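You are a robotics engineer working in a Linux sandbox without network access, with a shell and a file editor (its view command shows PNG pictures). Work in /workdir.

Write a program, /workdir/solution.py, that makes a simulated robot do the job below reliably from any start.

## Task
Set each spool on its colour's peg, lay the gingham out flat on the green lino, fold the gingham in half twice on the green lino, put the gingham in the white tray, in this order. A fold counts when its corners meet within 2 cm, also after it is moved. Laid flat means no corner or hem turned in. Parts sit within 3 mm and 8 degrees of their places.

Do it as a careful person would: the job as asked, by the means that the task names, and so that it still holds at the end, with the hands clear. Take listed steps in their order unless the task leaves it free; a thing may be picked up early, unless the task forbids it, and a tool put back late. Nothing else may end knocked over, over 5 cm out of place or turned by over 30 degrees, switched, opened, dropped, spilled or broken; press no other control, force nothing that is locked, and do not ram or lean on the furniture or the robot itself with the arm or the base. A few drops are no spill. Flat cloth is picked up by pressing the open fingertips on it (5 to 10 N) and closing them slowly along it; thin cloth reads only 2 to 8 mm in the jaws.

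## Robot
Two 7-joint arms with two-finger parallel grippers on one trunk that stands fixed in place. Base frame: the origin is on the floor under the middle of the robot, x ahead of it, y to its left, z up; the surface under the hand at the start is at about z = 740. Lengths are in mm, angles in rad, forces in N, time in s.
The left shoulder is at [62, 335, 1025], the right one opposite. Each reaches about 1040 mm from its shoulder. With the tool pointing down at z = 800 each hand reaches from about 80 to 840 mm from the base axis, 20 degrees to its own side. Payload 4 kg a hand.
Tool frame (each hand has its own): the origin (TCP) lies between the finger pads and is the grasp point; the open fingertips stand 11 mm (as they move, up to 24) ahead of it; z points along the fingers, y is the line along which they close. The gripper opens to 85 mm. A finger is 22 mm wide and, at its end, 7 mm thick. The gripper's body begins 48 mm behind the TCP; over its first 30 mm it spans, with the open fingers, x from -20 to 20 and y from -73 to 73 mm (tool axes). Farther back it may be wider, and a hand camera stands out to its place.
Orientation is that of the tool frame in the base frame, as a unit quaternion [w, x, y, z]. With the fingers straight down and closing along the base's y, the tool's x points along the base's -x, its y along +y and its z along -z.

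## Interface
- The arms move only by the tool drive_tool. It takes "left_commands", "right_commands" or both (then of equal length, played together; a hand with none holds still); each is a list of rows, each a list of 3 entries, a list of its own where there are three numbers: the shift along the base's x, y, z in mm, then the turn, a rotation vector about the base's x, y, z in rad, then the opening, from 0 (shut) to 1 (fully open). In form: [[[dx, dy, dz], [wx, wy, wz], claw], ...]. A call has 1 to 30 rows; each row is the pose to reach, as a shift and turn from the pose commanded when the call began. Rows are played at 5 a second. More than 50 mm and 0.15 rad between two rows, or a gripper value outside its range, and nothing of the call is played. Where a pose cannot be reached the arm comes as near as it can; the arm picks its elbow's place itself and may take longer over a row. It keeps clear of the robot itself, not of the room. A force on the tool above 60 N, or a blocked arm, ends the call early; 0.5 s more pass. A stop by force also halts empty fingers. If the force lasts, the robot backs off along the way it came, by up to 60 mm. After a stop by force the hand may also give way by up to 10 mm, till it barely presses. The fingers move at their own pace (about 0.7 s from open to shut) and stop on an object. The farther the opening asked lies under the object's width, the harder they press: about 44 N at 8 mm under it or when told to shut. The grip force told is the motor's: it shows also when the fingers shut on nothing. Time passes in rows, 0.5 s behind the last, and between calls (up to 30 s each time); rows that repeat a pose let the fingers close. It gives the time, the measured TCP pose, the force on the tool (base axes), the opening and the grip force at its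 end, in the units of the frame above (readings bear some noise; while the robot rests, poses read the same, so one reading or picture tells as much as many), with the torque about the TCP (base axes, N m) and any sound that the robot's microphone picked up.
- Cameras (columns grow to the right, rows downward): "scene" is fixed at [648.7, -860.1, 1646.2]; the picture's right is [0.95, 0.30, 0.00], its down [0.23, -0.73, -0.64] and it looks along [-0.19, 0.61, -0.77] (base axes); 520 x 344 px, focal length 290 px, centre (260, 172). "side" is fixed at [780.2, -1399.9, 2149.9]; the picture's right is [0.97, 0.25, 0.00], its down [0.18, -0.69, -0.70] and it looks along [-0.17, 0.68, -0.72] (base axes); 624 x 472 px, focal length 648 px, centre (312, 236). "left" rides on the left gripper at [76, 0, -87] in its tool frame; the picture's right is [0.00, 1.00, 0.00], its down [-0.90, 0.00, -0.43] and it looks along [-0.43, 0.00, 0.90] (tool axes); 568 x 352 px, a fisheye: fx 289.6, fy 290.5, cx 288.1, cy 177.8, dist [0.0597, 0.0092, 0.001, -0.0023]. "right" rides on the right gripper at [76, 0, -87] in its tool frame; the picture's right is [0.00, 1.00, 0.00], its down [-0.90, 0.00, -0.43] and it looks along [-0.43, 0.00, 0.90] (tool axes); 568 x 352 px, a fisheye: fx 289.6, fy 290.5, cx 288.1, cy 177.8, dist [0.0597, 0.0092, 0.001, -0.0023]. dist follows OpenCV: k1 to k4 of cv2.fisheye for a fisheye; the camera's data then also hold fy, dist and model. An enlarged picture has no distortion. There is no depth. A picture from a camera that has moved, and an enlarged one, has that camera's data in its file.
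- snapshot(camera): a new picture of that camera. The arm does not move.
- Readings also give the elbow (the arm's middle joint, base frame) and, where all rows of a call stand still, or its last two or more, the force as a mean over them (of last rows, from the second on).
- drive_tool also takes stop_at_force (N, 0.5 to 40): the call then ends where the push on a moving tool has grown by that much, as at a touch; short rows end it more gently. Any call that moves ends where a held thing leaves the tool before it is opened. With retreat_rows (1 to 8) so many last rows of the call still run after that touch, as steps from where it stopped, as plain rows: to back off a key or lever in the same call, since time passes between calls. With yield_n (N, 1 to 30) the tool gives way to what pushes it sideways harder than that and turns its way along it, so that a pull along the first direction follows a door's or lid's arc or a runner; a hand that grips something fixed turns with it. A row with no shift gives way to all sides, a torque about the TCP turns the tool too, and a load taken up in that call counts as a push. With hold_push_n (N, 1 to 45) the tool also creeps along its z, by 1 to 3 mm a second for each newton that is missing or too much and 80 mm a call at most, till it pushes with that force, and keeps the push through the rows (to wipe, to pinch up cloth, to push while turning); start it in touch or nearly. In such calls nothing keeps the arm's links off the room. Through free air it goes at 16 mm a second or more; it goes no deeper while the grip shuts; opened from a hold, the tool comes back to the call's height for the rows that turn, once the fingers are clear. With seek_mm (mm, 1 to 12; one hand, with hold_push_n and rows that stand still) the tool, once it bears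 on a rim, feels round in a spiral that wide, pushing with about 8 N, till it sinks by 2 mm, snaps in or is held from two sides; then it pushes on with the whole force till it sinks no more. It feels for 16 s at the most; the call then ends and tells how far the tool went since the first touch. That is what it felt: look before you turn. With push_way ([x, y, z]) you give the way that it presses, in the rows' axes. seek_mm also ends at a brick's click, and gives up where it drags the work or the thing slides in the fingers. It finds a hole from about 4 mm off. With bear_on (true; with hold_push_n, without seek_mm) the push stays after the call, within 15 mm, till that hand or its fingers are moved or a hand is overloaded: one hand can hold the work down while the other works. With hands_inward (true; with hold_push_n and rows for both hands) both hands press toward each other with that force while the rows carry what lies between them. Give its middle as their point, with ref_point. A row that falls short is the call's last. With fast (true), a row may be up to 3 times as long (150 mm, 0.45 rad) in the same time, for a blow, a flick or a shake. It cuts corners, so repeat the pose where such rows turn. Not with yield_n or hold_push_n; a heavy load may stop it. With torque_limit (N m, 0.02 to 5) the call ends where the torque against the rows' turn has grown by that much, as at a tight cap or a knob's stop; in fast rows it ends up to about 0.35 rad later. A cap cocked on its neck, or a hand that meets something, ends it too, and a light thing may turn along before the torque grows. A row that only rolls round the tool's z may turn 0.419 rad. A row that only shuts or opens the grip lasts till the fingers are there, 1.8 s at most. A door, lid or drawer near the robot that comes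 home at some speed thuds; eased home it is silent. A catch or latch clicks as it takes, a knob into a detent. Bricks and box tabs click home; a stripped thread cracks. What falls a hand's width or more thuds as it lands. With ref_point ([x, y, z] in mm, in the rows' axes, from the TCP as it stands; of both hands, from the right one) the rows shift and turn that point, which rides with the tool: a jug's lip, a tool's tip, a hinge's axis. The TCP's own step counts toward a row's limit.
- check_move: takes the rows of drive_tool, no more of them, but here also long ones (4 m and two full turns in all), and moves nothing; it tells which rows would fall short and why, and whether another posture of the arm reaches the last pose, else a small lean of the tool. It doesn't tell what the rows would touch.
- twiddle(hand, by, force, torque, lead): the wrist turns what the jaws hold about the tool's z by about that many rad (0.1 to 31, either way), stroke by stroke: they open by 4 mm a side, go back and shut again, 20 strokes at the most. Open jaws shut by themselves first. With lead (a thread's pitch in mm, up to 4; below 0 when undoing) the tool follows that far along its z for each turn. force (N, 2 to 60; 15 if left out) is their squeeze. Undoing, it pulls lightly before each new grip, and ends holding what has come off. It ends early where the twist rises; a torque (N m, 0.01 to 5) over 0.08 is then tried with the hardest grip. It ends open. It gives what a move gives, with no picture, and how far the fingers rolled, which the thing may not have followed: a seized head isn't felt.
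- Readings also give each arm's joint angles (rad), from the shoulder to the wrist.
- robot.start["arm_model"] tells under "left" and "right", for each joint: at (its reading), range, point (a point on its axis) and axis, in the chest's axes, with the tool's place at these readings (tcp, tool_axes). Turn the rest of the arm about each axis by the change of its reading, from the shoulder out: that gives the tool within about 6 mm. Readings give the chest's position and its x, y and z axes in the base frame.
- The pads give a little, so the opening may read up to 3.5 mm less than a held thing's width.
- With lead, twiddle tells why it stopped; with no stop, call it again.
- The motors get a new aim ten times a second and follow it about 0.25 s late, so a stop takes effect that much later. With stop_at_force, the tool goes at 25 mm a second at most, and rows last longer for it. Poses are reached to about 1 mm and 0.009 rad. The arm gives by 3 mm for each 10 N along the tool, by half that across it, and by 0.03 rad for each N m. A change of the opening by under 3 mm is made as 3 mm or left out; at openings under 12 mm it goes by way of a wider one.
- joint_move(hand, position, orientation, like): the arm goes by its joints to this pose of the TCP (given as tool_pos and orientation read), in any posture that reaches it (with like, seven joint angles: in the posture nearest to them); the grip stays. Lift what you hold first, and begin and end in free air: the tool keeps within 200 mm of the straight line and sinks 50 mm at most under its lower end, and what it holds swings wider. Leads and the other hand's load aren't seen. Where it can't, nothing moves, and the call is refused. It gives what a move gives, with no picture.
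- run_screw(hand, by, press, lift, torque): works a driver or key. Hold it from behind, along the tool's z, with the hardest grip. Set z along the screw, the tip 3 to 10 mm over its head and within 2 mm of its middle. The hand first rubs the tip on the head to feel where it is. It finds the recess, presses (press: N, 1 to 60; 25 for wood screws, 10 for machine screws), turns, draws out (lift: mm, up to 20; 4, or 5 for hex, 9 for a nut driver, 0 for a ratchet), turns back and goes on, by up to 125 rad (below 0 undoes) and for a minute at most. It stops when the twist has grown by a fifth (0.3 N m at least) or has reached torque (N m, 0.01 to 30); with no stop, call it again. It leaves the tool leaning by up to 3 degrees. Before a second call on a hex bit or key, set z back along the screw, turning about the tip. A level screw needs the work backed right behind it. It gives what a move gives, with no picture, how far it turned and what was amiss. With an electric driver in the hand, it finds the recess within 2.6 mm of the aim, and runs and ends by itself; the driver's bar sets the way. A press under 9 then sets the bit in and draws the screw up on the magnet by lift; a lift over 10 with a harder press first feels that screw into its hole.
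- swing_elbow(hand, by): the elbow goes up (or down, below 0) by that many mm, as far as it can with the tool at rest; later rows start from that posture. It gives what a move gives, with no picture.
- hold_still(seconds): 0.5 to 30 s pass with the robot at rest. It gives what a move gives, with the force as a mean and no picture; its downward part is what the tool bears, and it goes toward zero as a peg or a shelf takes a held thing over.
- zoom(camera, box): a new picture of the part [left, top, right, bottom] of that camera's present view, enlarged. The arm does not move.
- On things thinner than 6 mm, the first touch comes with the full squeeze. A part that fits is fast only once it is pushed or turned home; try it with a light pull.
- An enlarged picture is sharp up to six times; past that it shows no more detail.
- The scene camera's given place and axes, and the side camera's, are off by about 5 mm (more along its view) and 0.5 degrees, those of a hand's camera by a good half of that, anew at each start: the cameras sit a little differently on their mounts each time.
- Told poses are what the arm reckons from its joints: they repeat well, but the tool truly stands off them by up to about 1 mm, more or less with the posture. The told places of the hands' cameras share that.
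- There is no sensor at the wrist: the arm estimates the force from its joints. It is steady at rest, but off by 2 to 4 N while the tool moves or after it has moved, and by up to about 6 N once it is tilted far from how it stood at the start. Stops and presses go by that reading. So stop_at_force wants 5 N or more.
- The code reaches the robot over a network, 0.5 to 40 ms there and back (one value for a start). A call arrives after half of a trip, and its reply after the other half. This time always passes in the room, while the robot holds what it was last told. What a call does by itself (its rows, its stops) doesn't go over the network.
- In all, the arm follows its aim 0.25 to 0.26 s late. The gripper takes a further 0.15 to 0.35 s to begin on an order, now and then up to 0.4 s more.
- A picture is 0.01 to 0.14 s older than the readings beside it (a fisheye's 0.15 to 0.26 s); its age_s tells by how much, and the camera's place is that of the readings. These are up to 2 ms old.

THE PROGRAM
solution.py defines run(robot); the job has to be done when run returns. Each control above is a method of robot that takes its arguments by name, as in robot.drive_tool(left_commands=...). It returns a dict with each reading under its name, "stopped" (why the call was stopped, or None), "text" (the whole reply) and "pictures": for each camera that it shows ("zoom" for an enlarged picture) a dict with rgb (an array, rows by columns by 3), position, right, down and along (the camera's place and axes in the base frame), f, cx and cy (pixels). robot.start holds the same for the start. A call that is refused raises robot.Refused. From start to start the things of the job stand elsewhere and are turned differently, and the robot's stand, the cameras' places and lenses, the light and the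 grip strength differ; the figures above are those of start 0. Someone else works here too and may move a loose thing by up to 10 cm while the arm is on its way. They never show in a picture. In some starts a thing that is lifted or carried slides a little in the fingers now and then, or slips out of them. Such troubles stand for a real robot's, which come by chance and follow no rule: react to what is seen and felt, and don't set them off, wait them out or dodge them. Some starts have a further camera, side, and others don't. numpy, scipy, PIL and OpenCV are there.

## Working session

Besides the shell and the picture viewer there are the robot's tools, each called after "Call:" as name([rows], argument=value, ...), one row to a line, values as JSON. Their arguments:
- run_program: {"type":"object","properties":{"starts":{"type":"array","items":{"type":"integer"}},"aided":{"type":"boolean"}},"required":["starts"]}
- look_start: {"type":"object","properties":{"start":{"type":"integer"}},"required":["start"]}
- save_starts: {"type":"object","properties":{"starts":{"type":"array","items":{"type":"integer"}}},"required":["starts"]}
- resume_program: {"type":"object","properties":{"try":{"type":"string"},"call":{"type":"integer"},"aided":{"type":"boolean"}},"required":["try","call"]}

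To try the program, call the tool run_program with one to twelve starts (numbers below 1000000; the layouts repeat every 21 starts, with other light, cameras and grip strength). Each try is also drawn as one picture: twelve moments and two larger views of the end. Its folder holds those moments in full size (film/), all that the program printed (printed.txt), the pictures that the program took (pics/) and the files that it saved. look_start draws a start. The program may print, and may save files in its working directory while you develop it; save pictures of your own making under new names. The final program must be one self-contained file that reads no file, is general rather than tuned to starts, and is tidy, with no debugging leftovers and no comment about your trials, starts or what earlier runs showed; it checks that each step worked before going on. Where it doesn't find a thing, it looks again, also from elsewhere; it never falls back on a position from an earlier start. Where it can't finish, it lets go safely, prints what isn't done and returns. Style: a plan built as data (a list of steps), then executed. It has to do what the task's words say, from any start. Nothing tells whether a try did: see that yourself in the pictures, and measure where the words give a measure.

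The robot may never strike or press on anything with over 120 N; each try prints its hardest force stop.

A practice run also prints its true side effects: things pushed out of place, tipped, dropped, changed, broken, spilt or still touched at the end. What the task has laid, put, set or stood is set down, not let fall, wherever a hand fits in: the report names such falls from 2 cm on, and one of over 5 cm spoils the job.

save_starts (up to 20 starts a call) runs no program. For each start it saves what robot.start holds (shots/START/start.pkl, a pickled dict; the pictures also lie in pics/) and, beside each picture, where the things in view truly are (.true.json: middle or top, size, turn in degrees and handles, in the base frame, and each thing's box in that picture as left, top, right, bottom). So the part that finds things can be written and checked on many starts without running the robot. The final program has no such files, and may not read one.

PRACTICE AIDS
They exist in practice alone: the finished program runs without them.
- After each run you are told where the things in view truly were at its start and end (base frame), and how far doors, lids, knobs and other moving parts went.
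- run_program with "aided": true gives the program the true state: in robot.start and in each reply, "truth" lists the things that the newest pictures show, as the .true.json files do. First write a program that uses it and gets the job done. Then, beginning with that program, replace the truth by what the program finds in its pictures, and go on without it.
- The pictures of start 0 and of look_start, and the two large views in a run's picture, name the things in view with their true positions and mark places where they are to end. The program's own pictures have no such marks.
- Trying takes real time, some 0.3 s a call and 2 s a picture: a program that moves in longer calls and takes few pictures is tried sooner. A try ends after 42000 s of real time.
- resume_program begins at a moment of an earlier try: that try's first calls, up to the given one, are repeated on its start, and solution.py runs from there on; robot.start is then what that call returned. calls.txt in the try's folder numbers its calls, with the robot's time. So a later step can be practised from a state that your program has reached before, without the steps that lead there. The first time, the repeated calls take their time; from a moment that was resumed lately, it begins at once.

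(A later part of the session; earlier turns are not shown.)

```bash
cd /workdir && cat dev/fold.py
```

```text
# ---------------------------------------------------------------- folding

Hold = collections.namedtuple("Hold", "roll lean depth width")
Fold = collections.namedtuple("Fold", "line holds push tilt")
FIRST_FOLD = Fold(np.pi / 2, {"left": Hold(0.0, 0.0, -1, 44), "right": Hold(np.pi, 0.0, -1, 44)}, PINCH_PUSH, 0.0)
SECOND_FOLD = Fold(np.pi, {"left": Hold(0.0, 0.4, 14, 44), "right": Hold(0.0, 0.0, 20, 36)}, 15.0, 1.15)
FOLD_STROKE, HELD_AHEAD, SLANT, LAST_TILT = 20.0, 12.0, 0.5, 0.7
TOW_WIDTH, TOW_DEPTH, TOW_TILT = 32.0, 4.0, 0.17
TRAILER, STEER = 152.0, 0.62


def edge_pose(hold, hand, xy, line):
    """The pose that leans inward, with the outer corners of the fingertips just over the cloth, well inside its edge."""
    inward = -side_of(hand) * toward(line)
    pose = Pose(at(xy + hold.depth * inward, TABLE + 9), line + hold.roll, hold.lean * inward, hold.width)
    return pose.shifted(11 * at(np.cos(hold.lean) * inward, np.sin(hold.lean)) - tip_ahead(hold.width) * pose.axes[:, 2])


def held_point(pose):
    return pose.p + HELD_AHEAD * pose.axes[:, 2]


def tilted(pose, vector):
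    """The pose, turned about its TCP by this rotation vector."""
    yaw, lean = split_axes(rotation(vector) @ pose.axes)
    return pose.but(yaw=pose.yaw + wrap(yaw - pose.yaw), lean=lean)


def tow_path(hitch, facing, goal, way):
    """The places and headings of a towed cloth's front that bring it to the goal, heading about that way."""
    path = []
    while (goal - hitch) @ way > 1 and len(path) < 60:
        axle = hitch - TRAILER * toward(facing)
        aim = goal + ((axle - goal) @ way + 110) * way
        steer = np.clip(3 * wrap(heading(aim - axle) - facing), -STEER, STEER)
        step = min(15.0, (goal - hitch) @ way + 1)
        hitch, facing = hitch + step * toward(facing + steer), facing + step * np.sin(steer) / TRAILER
        path.append((hitch, facing, (goal - hitch) @ way))
    return path


class Folder:
    """Folds the cloth by lifting its middle line and laying it down to one side, and tows it into the tray."""

    def __init__(self, cloth, tray):
        self.cloth, self.tray, self.bench, self.arms = cloth, tray, cloth.bench, cloth.arms
        self.spine_way = self.depth = self.breadth = None

    def take_middle(self, fold):
        """Pinches both ends of the stripe's edge that runs through the middle of the cloth."""
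        cloth, bench = self.cloth, self.bench
        ends = dict(zip(HANDS, cloth.sheet.edge_middles(toward(fold.line))[::2]))
        span = ends["left"] - ends["right"]
        line, way = fold.line + wrap(heading(span) - fold.line), across(unit(span))
        self.depth, self.breadth = cloth.sheet.extent(way).mean() / 2, cloth.sheet.extent(span).mean()
        wave = 1j * np.sign(stripes(cloth.view, ends["right"], way, unit(span), norm(span) - 4).imag)
        over = {hand: edge_pose(fold.holds[hand], hand, ends[hand], line).shifted(50 * UP).but(width=FULL_OPENING) for hand in HANDS}
        bench.park("left")
        for hand in reversed(HANDS):
            bench.swing_to(hand, reachable(hand, over[hand].shifted(at(45 * side_of(hand) * unit(span), 130))))
        bench.move({hand: [over[hand]] for hand in HANDS})
        for hand in HANDS:
            inward = -side_of(hand) * unit(span)
            place = ends[hand] + max(fold.holds[hand].depth - 4, 0) * inward
            view = Map([bench.picture(hand, FINGERTIPS)], TABLE + 2, place, 60, 0.5)
            top(view)  # dev
            seen = stripes(view, place, way, inward, 4 + CHECK)
            print("  middle off", round(np.angle(seen / wave) / (2 * np.pi) * CHECK, 1), round(abs(seen), 3))  # dev
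            ends[hand] = ends[hand] + np.angle(seen / wave) / (2 * np.pi) * CHECK * way
            ends[hand] = ends[hand] + DY.get(hand, 0) * way  # dev
        cloth.pinch({hand: edge_pose(fold.holds[hand], hand, ends[hand], line) for hand in HANDS}, fold.push)

    def lay_over(self, fold, end, line, drag):
        """Lifts the cloth till both halves hang and lays it down, so that the fold comes to lie at the end, along that line."""
        arms, move = self.arms, self.cloth.move_abreast
        left, right = (held_point(arms.pose(hand))[:2] for hand in HANDS)
        middle, gap, turn = (left + right) / 2, norm(left - right) + 1, wrap(heading(left - right) - line)
        self.spine_way = way = across(toward(line))

        def stage(xy, height, angle=line, tilt=fold.tilt):
            poses = {}
            for hand, hold in fold.holds.items():
                outward = side_of(hand) * toward(angle)
                place = at(xy + gap / 2 * outward, TABLE + height)
                pose = Pose(place + HELD_AHEAD * UP, angle + hold.roll, -hold.lean * outward, 0)
                pose = reachable(hand, tilted(pose, at(-tilt * toward(angle), 0)))
                poses[hand] = off_shoulder(hand, pose.shifted(place - held_point(pose)))
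            return poses

        start = end - drag * way
        move([stage(middle, height, line + turn, 0) for height in (110, self.depth + 25)] +
             [stage(middle + t * (start - middle), self.depth + 25, line + (1 - t) * turn, t * t * fold.tilt)
              for t in (0.25, 0.5, 0.75, 1)], step=30)
        arms.rest(1.0)
        state(f"hang {uv(way)}"); glance(self.bench, start)  # dev
        self.cloth.check_hold(HANDS)
        short = 0 if fold.tilt else FOLD_STROKE - 5
        tilt = min(fold.tilt, LAST_TILT)
        move([stage(start, self.depth), stage(end - 0.65 * drag * way, self.depth - 33)] +
             [stage(end - back * way, height, tilt=tilt) for back, height in ((60, 38), (35, 23), (short, 20))], step=25)
        state(f"laid {miss()} {uv(way)}")  # dev
        if fold.tilt:
            arms.move({hand: [arms.pose(hand).but(width=20).shifted(6 * at(-np.cos(tilt) * way, np.sin(tilt)))] * 2
                       for hand in HANDS})
        else:
            arms.grip({hand: 34 for hand in HANDS})
            self.cloth.press(HANDS, 3)
            self.cloth.bear({hand: [arms.pose(hand).shifted(at(FOLD_STROKE * way, 0))] for hand in HANDS}, 3)
        arms.move({hand: [arms.pose(hand).shifted(at((8 + 25 * tilt) * way, rise)) for rise in (20, 60)] for hand in HANDS}, step=15)
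        state(f"left {miss()}")  # dev
        return end - self.depth / 2 * way

    def check_fold(self, outline):
        """Layers that do not lie on each other make the outline larger than half the cloth."""
        self.cloth.sheet = sheet = Sheet(outline)
        deeper, broader = sheet.extent(self.spine_way) - self.depth, sheet.extent(across(self.spine_way)) - self.breadth
        state(f"FOLD deeper {deeper} broader {broader} flaw {sheet.flaw:.1f} miss {miss()}")  # dev
        if abs(deeper).max() > 14 or abs(broader).max() > 18 or sheet.flaw > 15:
            raise Trouble("the corners do not meet")

    def fold_once(self):
        """Lifts the cloth by the middles of its side hems and lays it down toward the robot."""
        cloth = self.cloth
        end = np.array([max(340, cloth.near_end + 35), cloth.place[1]])
        self.take_middle(FIRST_FOLD)
        self.check_fold(cloth.inspect(self.lay_over(FIRST_FOLD, end, FIRST_FOLD.line, min(350, cloth.far_end - end[0])))[0])

    def fold_twice(self):
        """Lifts the strip by the middles of its long edges and lays it down slantwise before the tray."""
        cloth, tray, line = self.cloth, self.tray, np.pi / 2 + SLANT
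        y = cloth.strip[0] + 150
        x = tray.middle[0] + (y - 130 - tray.middle[1]) * tray.way[0] / tray.way[1] - 15
        end = np.array([np.clip(x, cloth.near_end + 75, cloth.far_end - 320), y])
        self.take_middle(SECOND_FOLD)
        near = self.lay_over(SECOND_FOLD, end, line, min(320, (cloth.far_end - 45 - end[0]) / np.cos(SLANT)))
        self.bench.go_home()
        self.check_fold(self.find_square(near))

    def find_square(self, near):
        """The outline of the folded cloth that lies about there, on the lino or in the tray."""
        tray = self.tray
        self.bench.park("left")
        view = Map([self.bench.look("right", near, 400, box=WIDE)], TABLE + 6, near, 230)
        in_tray, at_tray = (view.box(tray.middle, tray.way, half, half) for half in (TRAY_INSIDE, TRAY_HALF + 22))
        white = np.percentile(view.saturation[in_tray & view.seen], 25) if (in_tray & view.seen).any() else 0
        cloth = view.gingham((self.bench.table.at(self.cloth.wood, view.xy) > 0.5) & ~in_tray)
        cloth &= ~at_tray | (view.saturation > white + 0.11)
        outlines = view.outlines(view.grown(view.grown(view.grown(view.grown(cloth, -2), 10), -20), 12))
        top(view)  # dev
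        if not outlines or area(outlines[0]) < 100 ** 2:
            raise Trouble("the folded gingham is not where it was")
        return view.outlines(view.filled(hull(view.xy[cloth & view.grown(view.filled(outlines[0]), 5)])))[0]

    def tow(self):
        """Takes the folded cloth by the middle of its second fold and draws it over the rim into the tray."""
        hand, arms, tray = "right", self.arms, self.tray
        front, rear = self.cloth.sheet.edge_middles(self.spine_way)[::2]
        facing, hitch = heading(front - rear), front - TOW_DEPTH * unit(front - rear)
        path = tow_path(hitch, facing, tray.middle + (self.depth / 2 - 10) * tray.way, tray.way)
        if not path:
            raise Trouble("the gingham lies askew on the tray")
        roll = min(np.pi / 2 * np.arange(-5, 6, 2), key=lambda r: max(abs(f + r - mid_yaw(hand, p)) for p, f, _ in path))
        way = toward(facing)
        pose = over_table(hitch + 22 * TOW_TILT * way, facing + roll, TOW_WIDTH).but(lean=-TOW_TILT * way).shifted(8 * UP)
        if self.cloth.gather({hand: pose}, creep=at(-0.42 * TOW_WIDTH * way, 0)):
            peek(self.bench, [hand]); state(f"hitched {miss()}")  # dev
            arms.go(hand, *[Pose(at(p, TABLE + min(np.interp(left, [0, 25, 70], [34, 50, 74]), 54 + 3 * i)), f + roll, width=0)
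                            for i, (p, f, left) in enumerate(path)])
        end = arms.pose(hand)
        self.spine_way = toward(end.yaw - roll)
        arms.grip({hand: 34})
        arms.go(hand, *[arms.pose(hand).shifted(at(8 * self.spine_way, rise)) for rise in (25, 70)], step=20)
        return end.p[:2] - self.depth / 2 * self.spine_way

    def put_away(self):
        near = self.cloth.sheet.middle
        for _ in range(5):
            self.tray.find()
            outline = self.find_square(near)
            self.check_fold(outline)
            state(f"TRAY over {self.tray.overhang(outline):.0f}")  # dev
            if self.tray.overhang(outline) < 0:
                return
            near = self.tow()
        raise Trouble("the gingham is not inside the tray")
```

```bash
cd /workdir && cat dev/cloth.py
```

```text
# ---------------------------------------------------------------- the cloth

PINCH_WIDTH, PINCH_PUSH = 40.0, 6.0
SIDE_WIDTH, SIDE_HOLD = 35.0, 30.5
LANDING = ((44, 0.4), (33, 0.4), (24, 0.4), (14, 0.24), (5, 0.0))
GOOD_CORNER = 0.15
MOST_LAYS = 40
FACING_YAWS = {"left": np.pi / 2, "right": 3 * np.pi / 2}


def yaw_along(hand, way):
    """The yaw at which the fingers close along this way, so that it points to the other hand at a yaw of pi."""
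    return np.pi + wrap(heading(way) + side_of(hand) * np.pi / 2)


def over_table(xy, yaw, width=PINCH_WIDTH):
    return Pose(at(xy, TABLE + tip_ahead(width) + 7), yaw, width=width)


def hem_pose(hand, hem, abreast=False):
    """The pose just over the cloth in which the fingers close along the hem; abreast, with the camera over the cloth."""
    if abreast:
        return over_table(hem.xy + 12 * hem.inward + (SIDE_HOLD - FROM_SIDE) * hem.along,
                          easy_yaw(hand, hem.xy, heading(-hem.inward), 2 * np.pi), SIDE_WIDTH)
    return over_table(hem.xy + FROM_HEM * hem.inward, yaw_along(hand, hem.along))


def arms_apart(poses):
    """How far each hand is from the other arm, seen from above."""
    return min(np.linalg.norm(np.linspace(SHOULDER[hand], poses[hand].p, 40)[:, :2] - poses[other(hand)].p[:2], axis=1).min()
               for hand in HANDS)


class Cloth:
    """Lays the gingham out flat."""

    def __init__(self, bench, spools, tray):
        self.bench, self.arms, self.spools, self.tray = bench, bench.arms, spools, tray
        self.place = self.strip = self.near_end = self.far_end = self.wood = self.levels = self.view = self.sheet = None
        self.last_way = 1

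    def choose_place(self):
        """Looks the table over and finds the widest strip of free lino."""
        self.bench.survey()
        view, lino = self.bench.table, self.bench.lino
        cloth = view.gingham()
        bare = view.grown(view.grown(view.lino | view.grown(cloth, 12), 12), -12)
        ys, x = view.xy[:, 0, 1], 510.0
        blocked = ys[np.any(~bare & (abs(view.xy[..., 0] - x) < SIDE / 2), 1)]
        room = abs(ys[:, None] - blocked).min(1) - SIDE / 2
        y = ys[np.argmax(np.minimum(room, 50) - 0.1 * abs(ys))]
        self.place, self.strip = np.array([x, y]), (blocked[blocked < y].max(), blocked[blocked > y].min())
        ahead = ~bare & (abs(view.xy[..., 1] - y) < SIDE / 2 - 20) & (view.xy[..., 0] > x + SIDE / 2)
        self.near_end, self.far_end = view.xy[lino, 0].min(), np.min(view.xy[ahead, 0] - 30, initial=780)
        if self.wood is None:
            self.wood = view.grown(view.grown(~view.lino & ~view.grown(cloth, 20), -3), 4)
        board = view.box(self.spools.board, self.spools.way, 170, 95)
        self.levels = {TABLE + 35: view.distance(view.grown(view.grown(self.wood & ~board, -6), 4)),
                       STAND_TOP + SPOOL_LENGTH + 2: view.distance(view.box(self.spools.stand, self.spools.way, 152, 32))}
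        print(stamp(), "place", self.place, self.strip, self.near_end, self.far_end)  # dev

    def make_room(self):
        """Slides the tray a little way off if the cloth would hardly fit beside it."""
        self.choose_place()
        self.tray.find()
        lacking = SIDE + 85 - (self.strip[1] - self.strip[0])
        if lacking > 15 and not self.tray.slid:
            self.tray.slide(min(lacking, TRAY_PLAY))
            self.tray.find()
            self.wood = None
            self.choose_place()
        print(stamp(), "tray", self.tray.middle, np.degrees(heading(self.tray.way)), TRUTH.get("white tray"))  # dev

    def read(self, pictures, middle, half=330):
        self.view = view = Map(pictures, TABLE + 2, middle, half)
        outlines = view.outlines(view.gingham(self.bench.table.at(self.wood, view.xy) > 0.5))
        if not outlines or area(outlines[0]) < (np.min(half) / 3.5) ** 2:
            raise Trouble("the gingham is not in sight")
        corners = find_corners(view, outlines[0])
        show(view, outlines[0], corners)  # dev
        return outlines[0], corners

    def inspect(self, middle):
        """The outline and corners of the cloth that lies about there, seen with both hands."""
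        return self.read(self.bench.look_with_both([middle + [0, 115 * side_of(h)] for h in HANDS], 470), middle)

    def find(self):
        """The outline and corners of the cloth, wherever on the table it lies."""
        with contextlib.suppress(Trouble):
            outline, corners = self.inspect(self.place)
            if abs(outline - self.place).max() < 300:
                return outline, corners
        self.choose_place()
        return self.read(self.bench.overview, (540, -85), np.array([400, 640]))

    def can_pinch(self, hand, pose):
        return in_reach(hand, pose, 20) and abs(pose.yaw - mid_yaw(hand, pose.p)) < 2.6 \
            and clearance(self.bench.table, self.levels, pose) > 0

    def bear(self, paths, push):
        """Takes the hands through these poses while they press down."""
        self.arms.move(paths, step=8, hold_push_n=push, push_way=[0, 0, -1])

    def press(self, hands, push):
        self.bear({hand: [self.arms.pose(hand).shifted(-4 * UP)] * 4 for hand in hands}, push)

    def gather(self, poses, push=PINCH_PUSH, creep=None):
        """Presses the open fingertips on the cloth, shuts them, moving by creep meanwhile, and lifts a little."""
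        arms = self.arms
        self.bench.travel_both(poses)
        self.press(poses, push)
        if creep is not None:
            self.bear({hand: [arms.pose(hand).but(width=pose.width * (1 - t)).shifted(t * creep) for t in np.linspace(0, 1, 7)[1:]]
                       for hand, pose in poses.items()}, push)
        self.bear({hand: [arms.pose(hand).but(width=0)] for hand in poses}, push)
        self.rise(poses, 28)
        state("pinched")  # dev
        return self.holds(poses)

    def put_back(self, poses):
        """Lowers what the fingers have gathered and draws it flat again by opening them."""
        self.arms.move({hand: [pose.but(width=0)] for hand, pose in poses.items()}, step=15)
        self.press(poses, PINCH_PUSH)
        self.bear({hand: [self.arms.pose(hand).but(width=pose.width + 2)] for hand, pose in poses.items()}, PINCH_PUSH)
        self.rise(poses, 20)

    def pinch(self, poses, push=PINCH_PUSH):
        if not self.gather(poses, push):
            self.put_back(poses)
            raise Trouble("the fingers missed the cloth")

    def rise(self, hands, by):
        self.arms.move({hand: [self.arms.pose(hand).shifted(by * UP)] for hand in hands}, step=28)

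    def holds(self, hands):
        return all(self.arms.opening(hand) > 0.9 for hand in hands)

    def check_hold(self, hands):
        if not self.holds(hands):
            raise Trouble("the cloth is not in the fingers")

    def take_hems(self, hems):
        """Looks at each hand's place on a hem from close by and pinches it."""
        abreast = len(hems) > 1
        self.bench.travel_both({hand: eye_pose(hand, hem.xy, 240, hem_pose(hand, hem, True).yaw if abreast else None)
                                for hand, hem in hems.items()})
        poses = {}
        for hand, hem in hems.items():
            found = [h for c in self.read([self.bench.picture(hand)], hem.xy, 130)[1] for h in c.hems
                     if norm(h.xy - hem.xy) < 25 and min(h.along @ hem.along, h.inward @ hem.inward) > 0.7]
            view = self.view
            if not found and view.at(view.warmth, hem.xy + FROM_HEM * hem.inward) < 0.11:
                raise Trouble("a corner is no longer where it was seen")
            poses[hand] = hem_pose(hand, min(found or [hem], key=lambda h: norm(h.xy - hem.xy)), abreast)
        self.pinch(poses)

    def release(self, hands):
        self.arms.grip({hand: PINCH_WIDTH for hand in hands})
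        self.rise(hands, 55)
        state("released")  # dev

    def let_go(self):
        """Lays down on the lino whatever the hands still hold, opens them and lifts them clear."""
        arms = self.arms
        holders = [hand for hand in HANDS if arms.asked[hand] == 0 and self.holds([hand])]
        for hand in HANDS:
            if hand not in holders[:1]:
                arms.grip({hand: 50})
                self.bench.lift_clear(hand)
        for hand in holders[:1]:
            with contextlib.suppress(Trouble):
                self.trail(hand)
            arms.grip({hand: 50})
        self.bench.go_home()

    def lane(self, hand):
        return self.place + [-200, -130 * side_of(hand)], self.place + [165, 25 + 180 * side_of(hand)]

    def trail(self, hand):
        """Lifts the held cloth till it hangs free and lays it out behind the hand."""
        self.bench.park(other(hand))
        first, last = self.lane(hand)
        now, yaw = self.arms.pose(hand), yaw_along(hand, first - last)
        lift = [now.but(p=at(now.p, TABLE + 200)), Pose(at((now.p[:2] + self.place) / 2, TABLE + 450), now.yaw, width=0),
                Pose(at(first, TABLE + 470), yaw, width=0)]
        self.bench.go(hand, *[reachable(hand, pose) for pose in lift], step=35)
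        self.arms.rest(1.0)
        lay = [Pose(at(first + t * (last - first), TABLE + z), yaw, width=0) for t, z in ((0.35, 300), (0.7, 130), (1, 60))]
        self.bench.go(hand, *[reachable(hand, pose) for pose in lay], step=28)
        state("trailed")  # dev
        self.check_hold([hand])

    def shake_out(self, outline):
        """Takes the heap by its top and draws it out, so that a corner trails behind."""
        view, middle = self.view, centroid(outline)
        inside = view.xy[view.grown(view.filled(outline), -15)][::23]
        options = ((hand, reachable(hand, over_table(xy, mid_yaw(hand, xy), 50)))
                   for xy in sorted(inside, key=lambda xy: norm(xy - middle))
                   for hand in sorted(HANDS, key=lambda h: norm(xy - SHOULDER[h][:2])))
        hand, pose = next((option for option in options if self.can_pinch(*option)), (None, None))
        if not hand:
            raise Trouble("the gingham is out of reach")
        self.bench.park(other(hand))
        self.bench.travel(hand, pose.shifted((20 if area(outline) < 0.35 * SIDE ** 2 else 6) * UP))
        self.arms.grip({hand: 0})
        state("heap")  # dev
        if self.arms.opening(hand) < 1:
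            self.arms.grip({hand: pose.width})
            self.pinch({hand: pose})
        return hand

    def abreast(self, middle, z, gap, yaws=None, turn=np.pi / 2):
        """Poses of the shut hands that far apart on a level line."""
        poses = {hand: Pose(at(middle + side_of(hand) * gap / 2 * toward(turn), TABLE + z),
                            yaws[hand] if yaws else np.pi, width=0) for hand in HANDS}
        return {hand: reachable(hand, within_reach(hand, pose)) for hand, pose in poses.items()}

    def move_abreast(self, stages, **options):
        self.bench.move({hand: [stage[hand] for stage in stages] for hand in HANDS}, **options)

    def gap(self):
        return norm(self.arms.pose("left").p - self.arms.pose("right").p)

    def hang(self, goal, height, yaws=None):
        """Lifts the cloth by both hands and brings them side by side over the goal."""
        now = {hand: self.arms.pose(hand) for hand in HANDS}
        line, middle = now["left"].p - now["right"].p, (now["left"].p + now["right"].p)[:2] / 2
        turn = wrap(np.pi / 2 - heading(line))
        self.move_abreast([self.abreast(middle + t * (goal - middle), z * height, norm(line[:2]) - 4,
                                        {h: now[h].yaw + t * ((yaws[h] if yaws else np.pi) - now[h].yaw) for h in HANDS},
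                                        heading(line) + t * turn)
                           for t, z in ((0, 0.33), (0.2, 0.66), (0.5, 0.95), (0.75, 1), (1, 1))], step=35)

    def draw_taut(self, middle, height, most, yaws=None):
        """Draws the hands apart till the cloth between them is taut; tells how far apart they are then."""
        for _ in range(4):
            goal = self.abreast(middle, height, max(self.gap(), most), yaws)
            free = self.arms.move({hand: [goal[hand]] for hand in HANDS}, stop_at_force=7)
            pull = (self.arms.force("right") - self.arms.force("left"))[1] / 2
            print("  stretch", round(self.gap()), round(pull, 1))  # dev
            if free or pull > 2.5:
                break
        state("taut")  # dev
        self.check_hold(HANDS)
        return self.gap() - (0 if free else 7)

    def spread(self):
        """Hangs the cloth between the hands and lays it down behind them; tells how far apart they are."""
        end = self.place[0] + SIDE / 2 - 18
        start = np.array([end - 467, self.place[1]])
        self.hang(start, 385)
        gap = self.draw_taut(start, 385, 440)
        aside = max(gap - SIDE, 0) / 2
        self.move_abreast([self.abreast(start + [x, y], z, gap) for x, y, z in
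                           ((0, 0, 368), (100, 0, 316), (422, aside, 64), (467, aside, 59))], step=25)
        state("laid")  # dev
        return gap

    def lay_by_sides(self, hems):
        """Hangs the cloth by two opposite hems, lays it down behind the hands and strokes the held pleat flat."""
        arms, way = self.arms, -np.sign(hems["left"].along[0])
        yaws = FACING_YAWS
        end = self.place + [way * (SIDE / 2 - 62), 0]
        start = np.array([np.clip(end[0] - way * 440, 215, self.far_end), end[1]])
        self.take_hems(hems)
        self.hang(start, 355, yaws)
        gap = self.draw_taut(start, 355, max(self.gap() + 6, SIDE - 28), yaws)

        def stage(xy, tips, tilt=0.0):
            poses = self.abreast(xy, tips + tip_ahead(0), gap, yaws)
            return {hand: pose.but(lean=[way * tilt, 0]).shifted(tip_ahead(0) * np.array([-way * np.sin(tilt), 0, np.cos(tilt) - 1]))
                    if tilt else pose for hand, pose in poses.items()}

        landing = [stage(end, tips, tilt) for tips, tilt in LANDING]
        self.move_abreast([stage(start, 314), stage(start + [way * 105, 0], 276), stage(end - [way * 40, 0], 50),
                           landing[0]], step=25)
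        self.move_abreast(landing[1:], step=10)
        state("lowered")  # dev
        self.press(HANDS, PINCH_PUSH)
        self.bear({hand: [arms.pose(hand).but(width=SIDE_WIDTH + 4)] for hand in HANDS}, PINCH_PUSH)
        self.bear({hand: [arms.pose(hand).shifted([way * 25, 0, 0])] for hand in HANDS}, 4)
        self.rise(HANDS, 55)
        self.last_way = way
        state("smoothed")  # dev

    def next_corner(self, holder, aim, adjacent):
        """Takes, with the free hand, the best corner of the cloth that trails behind the holder."""
        free, held = other(holder), self.arms.pose(holder)
        yaw = yaw_along(free, held.p[:2] - aim)
        options = []
        for corner in self.read([self.bench.look(free, aim, 430, yaw + np.pi / 2, WIDE)], aim, 300)[1]:
            distance = norm(corner.xy - held.p[:2])
            for hem in corner.hems:
                pose = hem_pose(free, hem)
                if self.can_pinch(free, pose) and arms_apart({free: pose, holder: held}) > 165:
                    merit = min(corner.quality, 0.45) + (235 < distance < 345) * (0.5 if adjacent else 0.2 * (corner.quality > 0.15))
                    options.append((merit + distance / 4000 + 0.02 * hem.along @ unit(held.p[:2] - hem.xy), corner, hem))
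        if not options:
            raise Trouble("no second corner is free")
        _, corner, hem = max(options, key=lambda option: option[0])
        print("  next", corner.xy, round(corner.quality, 2), round(norm(corner.xy - held.p[:2])))  # dev
        self.take_hems({free: hem})

    def open_out(self, holder, by_corner):
        """Opens the held cloth out, taking corner after corner with the free hand till two of them share a hem."""
        spread = False
        for _ in range(5):
            if not spread:
                self.trail(holder)
            aim = self.place + [-40, 0] if spread else np.mean(self.lane(holder), 0) + [-50, -45 * side_of(holder)]
            self.next_corner(holder, aim, spread)
            spread, by_corner = by_corner, True
            if spread and self.spread() < 350:
                break
            self.release([holder])
            holder = other(holder)
        self.release([hand for hand in HANDS if self.arms.asked[hand] == 0])

    def best_pair(self, outline, corners):
        """Places on two opposite hems, near the ends of the hem between them, that the hands can take together; or None."""
        pairs, open_share = [], area(outline) / SIDE ** 2
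        for left, right in itertools.permutations(corners, 2):
            line, front = left.xy - right.xy, (left.hem_toward(right.xy), right.hem_toward(left.xy))
            hems = {hand: corner.hems[corner.hems[0] is hem] for hand, corner, hem in zip(HANDS, (left, right), front)}
            shared = min(-front[0].along @ unit(line), front[1].along @ unit(line), front[0].inward @ front[1].inward) > 0.85
            square = min(-side_of(hand) * hem.inward @ unit(line) for hand, hem in hems.items()) > 0.7
            quality = min(left.quality, right.quality)
            if shared and square and 270 < norm(line) < SIDE + 25 and unit(line)[1] > 0.6 and (quality > 0.2 or open_share > 0.65) \
                    and all(self.can_pinch(hand, hem_pose(hand, hem, True)) for hand, hem in hems.items()):
                pairs.append((quality + min(norm(line), SIDE) / 200 + 0.3 * self.last_way * front[0].inward[0], hems))
        return max(pairs, key=lambda pair: pair[0])[1] if pairs else None

    def lay_flat(self):
        """Lays the cloth down by a hem again and again; where that gains nothing, opens it out anew from a corner."""
        self.last_way, widest, idle = 1, 0, 0
        for attempt in range(MOST_LAYS):
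            self.bench.untwist()
            outline, corners = self.find()
            self.sheet = Sheet(outline)
            print("  sheet", self.sheet.sides, round(self.sheet.flaw, 1), round(self.sheet.area / SIDE ** 2, 3))  # dev
            if self.sheet.is_flat():
                return
            idle = 0 if self.sheet.area > 1.015 * widest else idle + 1
            widest = max(widest, self.sheet.area)
            pair = self.best_pair(outline, corners) if idle < (2 if widest < 0.9 * SIDE ** 2 else 5) else None
            singles = [(hand, hem) for c in corners if c.quality > GOOD_CORNER for hem in c.hems
                       for hand in sorted(HANDS, key=lambda h: -side_of(h) * (c.xy - self.place)[1])
                       if self.can_pinch(hand, hem_pose(hand, hem))]
            try:
                if pair:
                    self.lay_by_sides(pair)
                    continue
                self.last_way, widest = 1, 0
                if singles:
                    hand, hem = singles[attempt % len(singles) if idle else 0]
                    self.bench.park(other(hand))
                    self.take_hems({hand: hem})
                    self.open_out(hand, True)
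                else:
                    self.open_out(self.shake_out(outline), False)
            except Trouble as trouble:
                print(f"gingham: {trouble}; looking again")
                self.let_go()
        raise Trouble("the gingham does not lie flat")
```

```bash
cd /workdir && cat dev/motion.py dev/plan.py dev/full.py dev/tail.py dev/mk.sh dev/e43.py dev/e46.py
```

```text
import collections
import contextlib
import itertools

import cv2
import numpy as np
from scipy.spatial.transform import Rotation

HANDS = ("left", "right")
SHOULDER = {"left": np.array([62.0, 335.0, 1025.0]), "right": np.array([62.0, -335.0, 1025.0])}
UPPER_ARM, FOREARM, HAND_LENGTH = 421.0, 314.0, 310.0
FULL_OPENING = 85.0
DOWN = np.diag([-1.0, 1.0, -1.0])
CAMERA_AT = np.array([76.0, 0.0, -87.0])
UP = np.array([0.0, 0.0, 1.0])


def norm(v):
    return float(np.linalg.norm(v))


def unit(v):
    v = np.asarray(v, float)
    return v / max(norm(v), 1e-9)


def at(xy, z):
    return np.array([xy[0], xy[1], z], float)


def heading(v):
    return float(np.arctan2(v[1], v[0]))


def toward(angle):
    return np.array([np.cos(angle), np.sin(angle)])


def across(v):
    return np.array([-v[1], v[0]], float)


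def wrap(angle, period=2 * np.pi):
    return (angle + period / 2) % period - period / 2


def rotation(vector):
    return Rotation.from_rotvec(vector).as_matrix()


def other(hand):
    return HANDS[hand == "left"]


def side_of(hand):
    return np.sign(SHOULDER[hand][1])


def tip_ahead(width):
    """How far the fingertips stand ahead of the TCP at this opening."""
    return float(np.sqrt(57.15 ** 2 - (width / 2 - 4.9) ** 2) - 32.8)


class Pose:
    """A hand's place, its yaw (not wrapped), the way and angle its tips lean, and its opening."""

    def __init__(self, p, yaw, lean=(0.0, 0.0), width=FULL_OPENING):
        self.p, self.yaw = np.array(p, float), float(yaw)
        self.lean, self.width = np.array(lean, float), float(width)

    @property
    def axes(self):
        return rotation([self.lean[1], -self.lean[0], 0]) @ rotation([0, 0, self.yaw]) @ DOWN

    def but(self, **changes):
        return Pose(**{**vars(self), **changes})

    def shifted(self, shift):
        return self.but(p=self.p + shift)

    def blend(self, goal, t):
        return Pose(**{k: v + t * (vars(goal)[k] - v) for k, v in vars(self).items()})


def split_axes(axes):
    """The yaw and lean of a tool frame."""
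    z = axes[:, 2]
    lean = unit(z[:2]) * np.arccos(np.clip(-z[2], -1, 1))
    upright = rotation([lean[1], -lean[0], 0]).T @ axes
    return heading(-upright[:, 0]), lean


def mid_yaw(hand, p):
    """The yaw at which the wrist's last joint stands in the middle of its range."""
    return heading(np.asarray(p)[:2] - SHOULDER[hand][:2]) + np.pi


def easy_yaw(hand, p, yaw, period=np.pi):
    """Of the yaws that are alike, the one that leaves the wrist most room."""
    middle = mid_yaw(hand, p)
    return middle + wrap(yaw - middle, period)


def in_reach(hand, pose, margin=30.0):
    z = pose.axes[:, 2]
    arm = pose.p - HAND_LENGTH * z - SHOULDER[hand]
    d = norm(arm)
    if not 265 < d < UPPER_ARM + FOREARM - margin:
        return False
    along = (d * d + UPPER_ARM ** 2 - FOREARM ** 2) / (2 * d)
    elbow = along * arm / d + np.sqrt(UPPER_ARM ** 2 - along ** 2) * unit(UP - arm * arm[2] / d ** 2)
    return unit(arm - elbow) @ z > np.cos(1.9)


def reachable(hand, pose):
    """The pose, with the tips leaning away from the shoulder as far as the arm needs."""
    outward = unit(pose.p[:2] - SHOULDER[hand][:2])
    for angle in np.arange(0, 1.3, 0.03):
        trial = pose.but(lean=pose.lean + angle * outward)
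        if in_reach(hand, trial):
            return trial
    return pose


class Arms:
    """Moves the hands through absolute poses."""

    def __init__(self, robot):
        self.robot, self.last = robot, robot.start
        self.asked = {h: 0.0 if self.last[h + "_finger_force"] > 5 else self.opening(h) for h in HANDS}

    def opening(self, hand):
        return min(float(self.last[hand + "_gripper_width"]), FULL_OPENING)

    def force(self, hand):
        return np.array(self.last[hand + "_force"], float)

    def pose(self, hand):
        w, x, y, z = self.last[hand + "_orientation"]
        yaw, lean = split_axes(Rotation.from_quat([x, y, z, w]).as_matrix())
        p = self.last[hand + "_tool_pos"]
        roll = self.last[hand + "_joint angles"][6] * (1 if hand == "left" else -1)
        guess = mid_yaw(hand, p) - roll
        return Pose(p, guess + wrap(yaw - guess), lean, self.asked[hand])

    def move(self, paths, step=45.0, turn=0.14, **options):
        """Takes each hand through its list of poses; the lists are equally long and played together."""
        now = {h: self.pose(h) for h in paths}
        rows = {h: [] for h in paths}
        for goals in zip(*paths.values()):
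            legs = [(now[h], goal) for h, goal in zip(paths, goals)]
            count = max(self.rows_needed(a, b, step, turn) for a, b in legs)
            for h, (a, b) in zip(paths, legs):
                rows[h] += [a.blend(b, (i + 1) / count) for i in range(count)]
                now[h] = b
        for first in range(0, len(next(iter(rows.values()))), 30):
            part = {h: rows[h][first:first + 30] for h in paths}
            self.last = self.robot.drive_tool(**{h + "_commands": self.encode(h, part[h]) for h in paths}, **options)
            self.asked.update({h: part[h][-1].width for h in paths})
            if self.last["stopped"]:
                return False
            if "hold_push_n" not in options and any(norm(self.pose(h).p - part[h][-1].p) > 8 for h in paths):
                return False
        return True

    @staticmethod
    def rows_needed(a, b, step, turn):
        tilt, roll = norm(b.lean - a.lean), abs(b.yaw - a.yaw)
        upright = max(norm(a.lean), norm(b.lean)) < 0.5
        angle = np.hypot(tilt, roll) * 1.05 if upright else tilt + roll
        return int(max(1, np.ceil(norm(b.p - a.p) / step), np.ceil(angle / turn)))

    def encode(self, hand, poses):
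        base = self.pose(hand)
        return [[(q.p - base.p).tolist(), Rotation.from_matrix(q.axes @ base.axes.T).as_rotvec().tolist(),
                 float(np.clip(q.width / FULL_OPENING, 0, 1))] for q in poses]

    def go(self, hand, *poses, **options):
        return self.move({hand: poses}, **options)

    def grip(self, widths):
        self.move({h: [self.pose(h).but(width=w)] for h, w in widths.items()})

    def rest(self, seconds=0.5):
        self.last = self.robot.hold_still(seconds=seconds)


# ---------------------------------------------------------------- the plan

Step = collections.namedtuple("Step", "name act let_go steps_back")
MOST_SETBACKS = 8


def make_plan(bench):
    spools, tray = Spools(bench), Tray(bench)
    cloth = Cloth(bench, spools, tray)
    folder = Folder(cloth, tray)
    return [
        Step("look the table over", bench.get_ready, bench.go_home, 0),
        Step("set each spool on its peg", spools.set_all, spools.recover, 0),
        Step("make room on the lino", cloth.make_room, cloth.let_go, 0),
        Step("lay the gingham out flat", cloth.lay_flat, cloth.let_go, 0),
        Step("fold the gingham in half", folder.fold_once, cloth.let_go, 1),
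        Step("fold it in half again", folder.fold_twice, cloth.let_go, 2),
        Step("put the gingham in the tray", folder.put_away, cloth.let_go, 3),
        Step("see that the spools are still on their pegs", spools.set_all, spools.recover, 0),
        Step("take the hands clear", bench.go_home, bench.go_home, 0),
    ]


def run(robot):
    plan, done, setbacks = make_plan(Bench(robot)), 0, 0
    plan = dev_plan(robot, plan)  # dev
    while done < len(plan):
        step = plan[done]
        try:
            print(stamp(), "==", step.name)  # dev
            step.act()
            done += 1
        except Exception as trouble:
            print(_tb.format_exc()[-500:]) if not isinstance(trouble, Trouble) else 0  # dev
            print(f"could not {step.name}: {trouble}")
            with contextlib.suppress(Trouble, robot.Refused):
                step.let_go()
            done, setbacks = done - step.steps_back, setbacks + 1
            if setbacks > MOST_SETBACKS:
                print("not done:", "; ".join(left.name for left in plan[done:]))
                return
    print("the job is done")

SKIP=(); LIM=1000
def dev_plan(robot,plan):
    B=CUR['B']=plan[0].act.__self__; B.robot=B.arms.robot=Spy(robot); LIMIT[0]=LIM
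    if 1 in SKIP: plan[1]=plan[1]._replace(act=plan[1].act.__self__.find_stand)
    return [s for i,s in enumerate(plan) if i==1 or i not in SKIP]
def miss():
    if 'gingham' not in TRUTH: return ''
    T=TC(); D=np.linalg.norm(T[:,None]-T[None],axis=-1); return np.round(np.sort(D[np.triu_indices(4,1)])).astype(int).tolist()
def top(view): cv2.imwrite(f"t{TRUTH.get('call',0):03d}.jpg",view.rgb[::-1,:,::-1].clip(0,255).astype(np.uint8))
def peek(B,hands=HANDS,box=(204,130,372,298)):
    cv2.imwrite(f"p{TRUTH.get('call',0):03d}.jpg",np.hstack([cv2.resize(B.robot.zoom(camera=h,box=list(box))['pictures']['zoom']['rgb'][:,:,::-1],(330,330),interpolation=cv2.INTER_AREA) for h in hands]))
def glance(B,xy,half=170):
    if not GL: return
    for cam in GL:
        s=CAMS[cam]; d=at(xy,TABLE+30)-s['position']; u=np.array([d@s['right'],d@s['down']])/(d@s['along'])*s['f']+[s['cx'],s['cy']]; r=half*s['f']/(d@s['along'])
        cv2.imwrite(f"p{TRUTH.get('call',0):03d}.jpg",cv2.resize(B.robot.zoom(camera=cam,box=[int(v) for v in (*(u-r),*(u+r))])['pictures']['zoom']['rgb'][:,:,::-1],(330,330),interpolation=cv2.INTER_AREA))
GL=()
CAMS={'side':dict(position=np.array([780.2,-1399.9,2149.9]),right=np.array([.97,.25,0]),down=np.array([.18,-.69,-.70]),along=np.array([-.17,.68,-.72]),f=648,cx=312,cy=236)}
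DY={}
def uv(way):
    T=TC()[:,:2]; T=T-T.mean(0); return 'u',np.round(T@-way).astype(int).tolist(),'v',np.round(T@across(-way)*-1).astype(int).tolist()

import builtins as _b, traceback as _tb
_log=open('log.txt','w')
def print(*a,**k):
    k.pop('flush',None); _b.print(*a,file=_log,flush=True,**k)
_run=run
def run(robot):
    try: _run(robot)
    except SystemExit: print('ABORT')
    except Exception: print(_tb.format_exc()); _b.print('EXC')
#!/bin/bash
cd /workdir; f=""; for n in "$@"; do f="$f dev/$n.py"; done
cat $f dev/tail.py > solution.py && python3 -m py_compile solution.py && date
SKIP=(); LIM=1400
def P0(t): return [(0,44,t),(0,33,t),(0,24,t),(0,14,.6*t),(0,5,0)]
def P1(t): return [(35,44,t),(25,28,t),(22,16,t),(15,10,.5*t),(0,6,0)]
VARS=[dict(w=31,s=30.5,path=P1(.3)),dict(w=38,s=30.5,path=P1(.3)),dict(w=35,s=30.5,path=P0(.4))]
V={}; VN=[int(os.getcwd().split('start')[-1])]
def vary():
    VN[0]+=1; V.update(VARS[VN[0]%len(VARS)]); print('  var',VN[0]%len(VARS))
def run(robot):
    global GL; GL=()
    B=begin(robot,3000); l,r,p=KNOWN[os.getcwd().split('start')[-1]]; B.offsets={'left':np.array(l),'right':np.array(r)}
    B.arms.rest(); B.survey(); S=Spools(B); B.park('right'); S.find_stand()
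    T=Tray(B); C=Cloth(B,S,T); F=Folder(C,T); C.make_room()
    if RUN in FROM_FLAT:
        C.sheet=Sheet(C.find()[0]); state(f'flat {C.sheet.sides}'); F.fold_once()
    else:
        C.sheet=Sheet(C.inspect(np.array([420.,-47]))[0]); state(f'strip {C.sheet.sides}')
    cf=F.check_fold
    def soft(o):
        try: cf(o)
        except Trouble: print('REJECT')
    F.check_fold=soft; F.fold_twice(); F.put_away()
FROM_FLAT=(169,)
```

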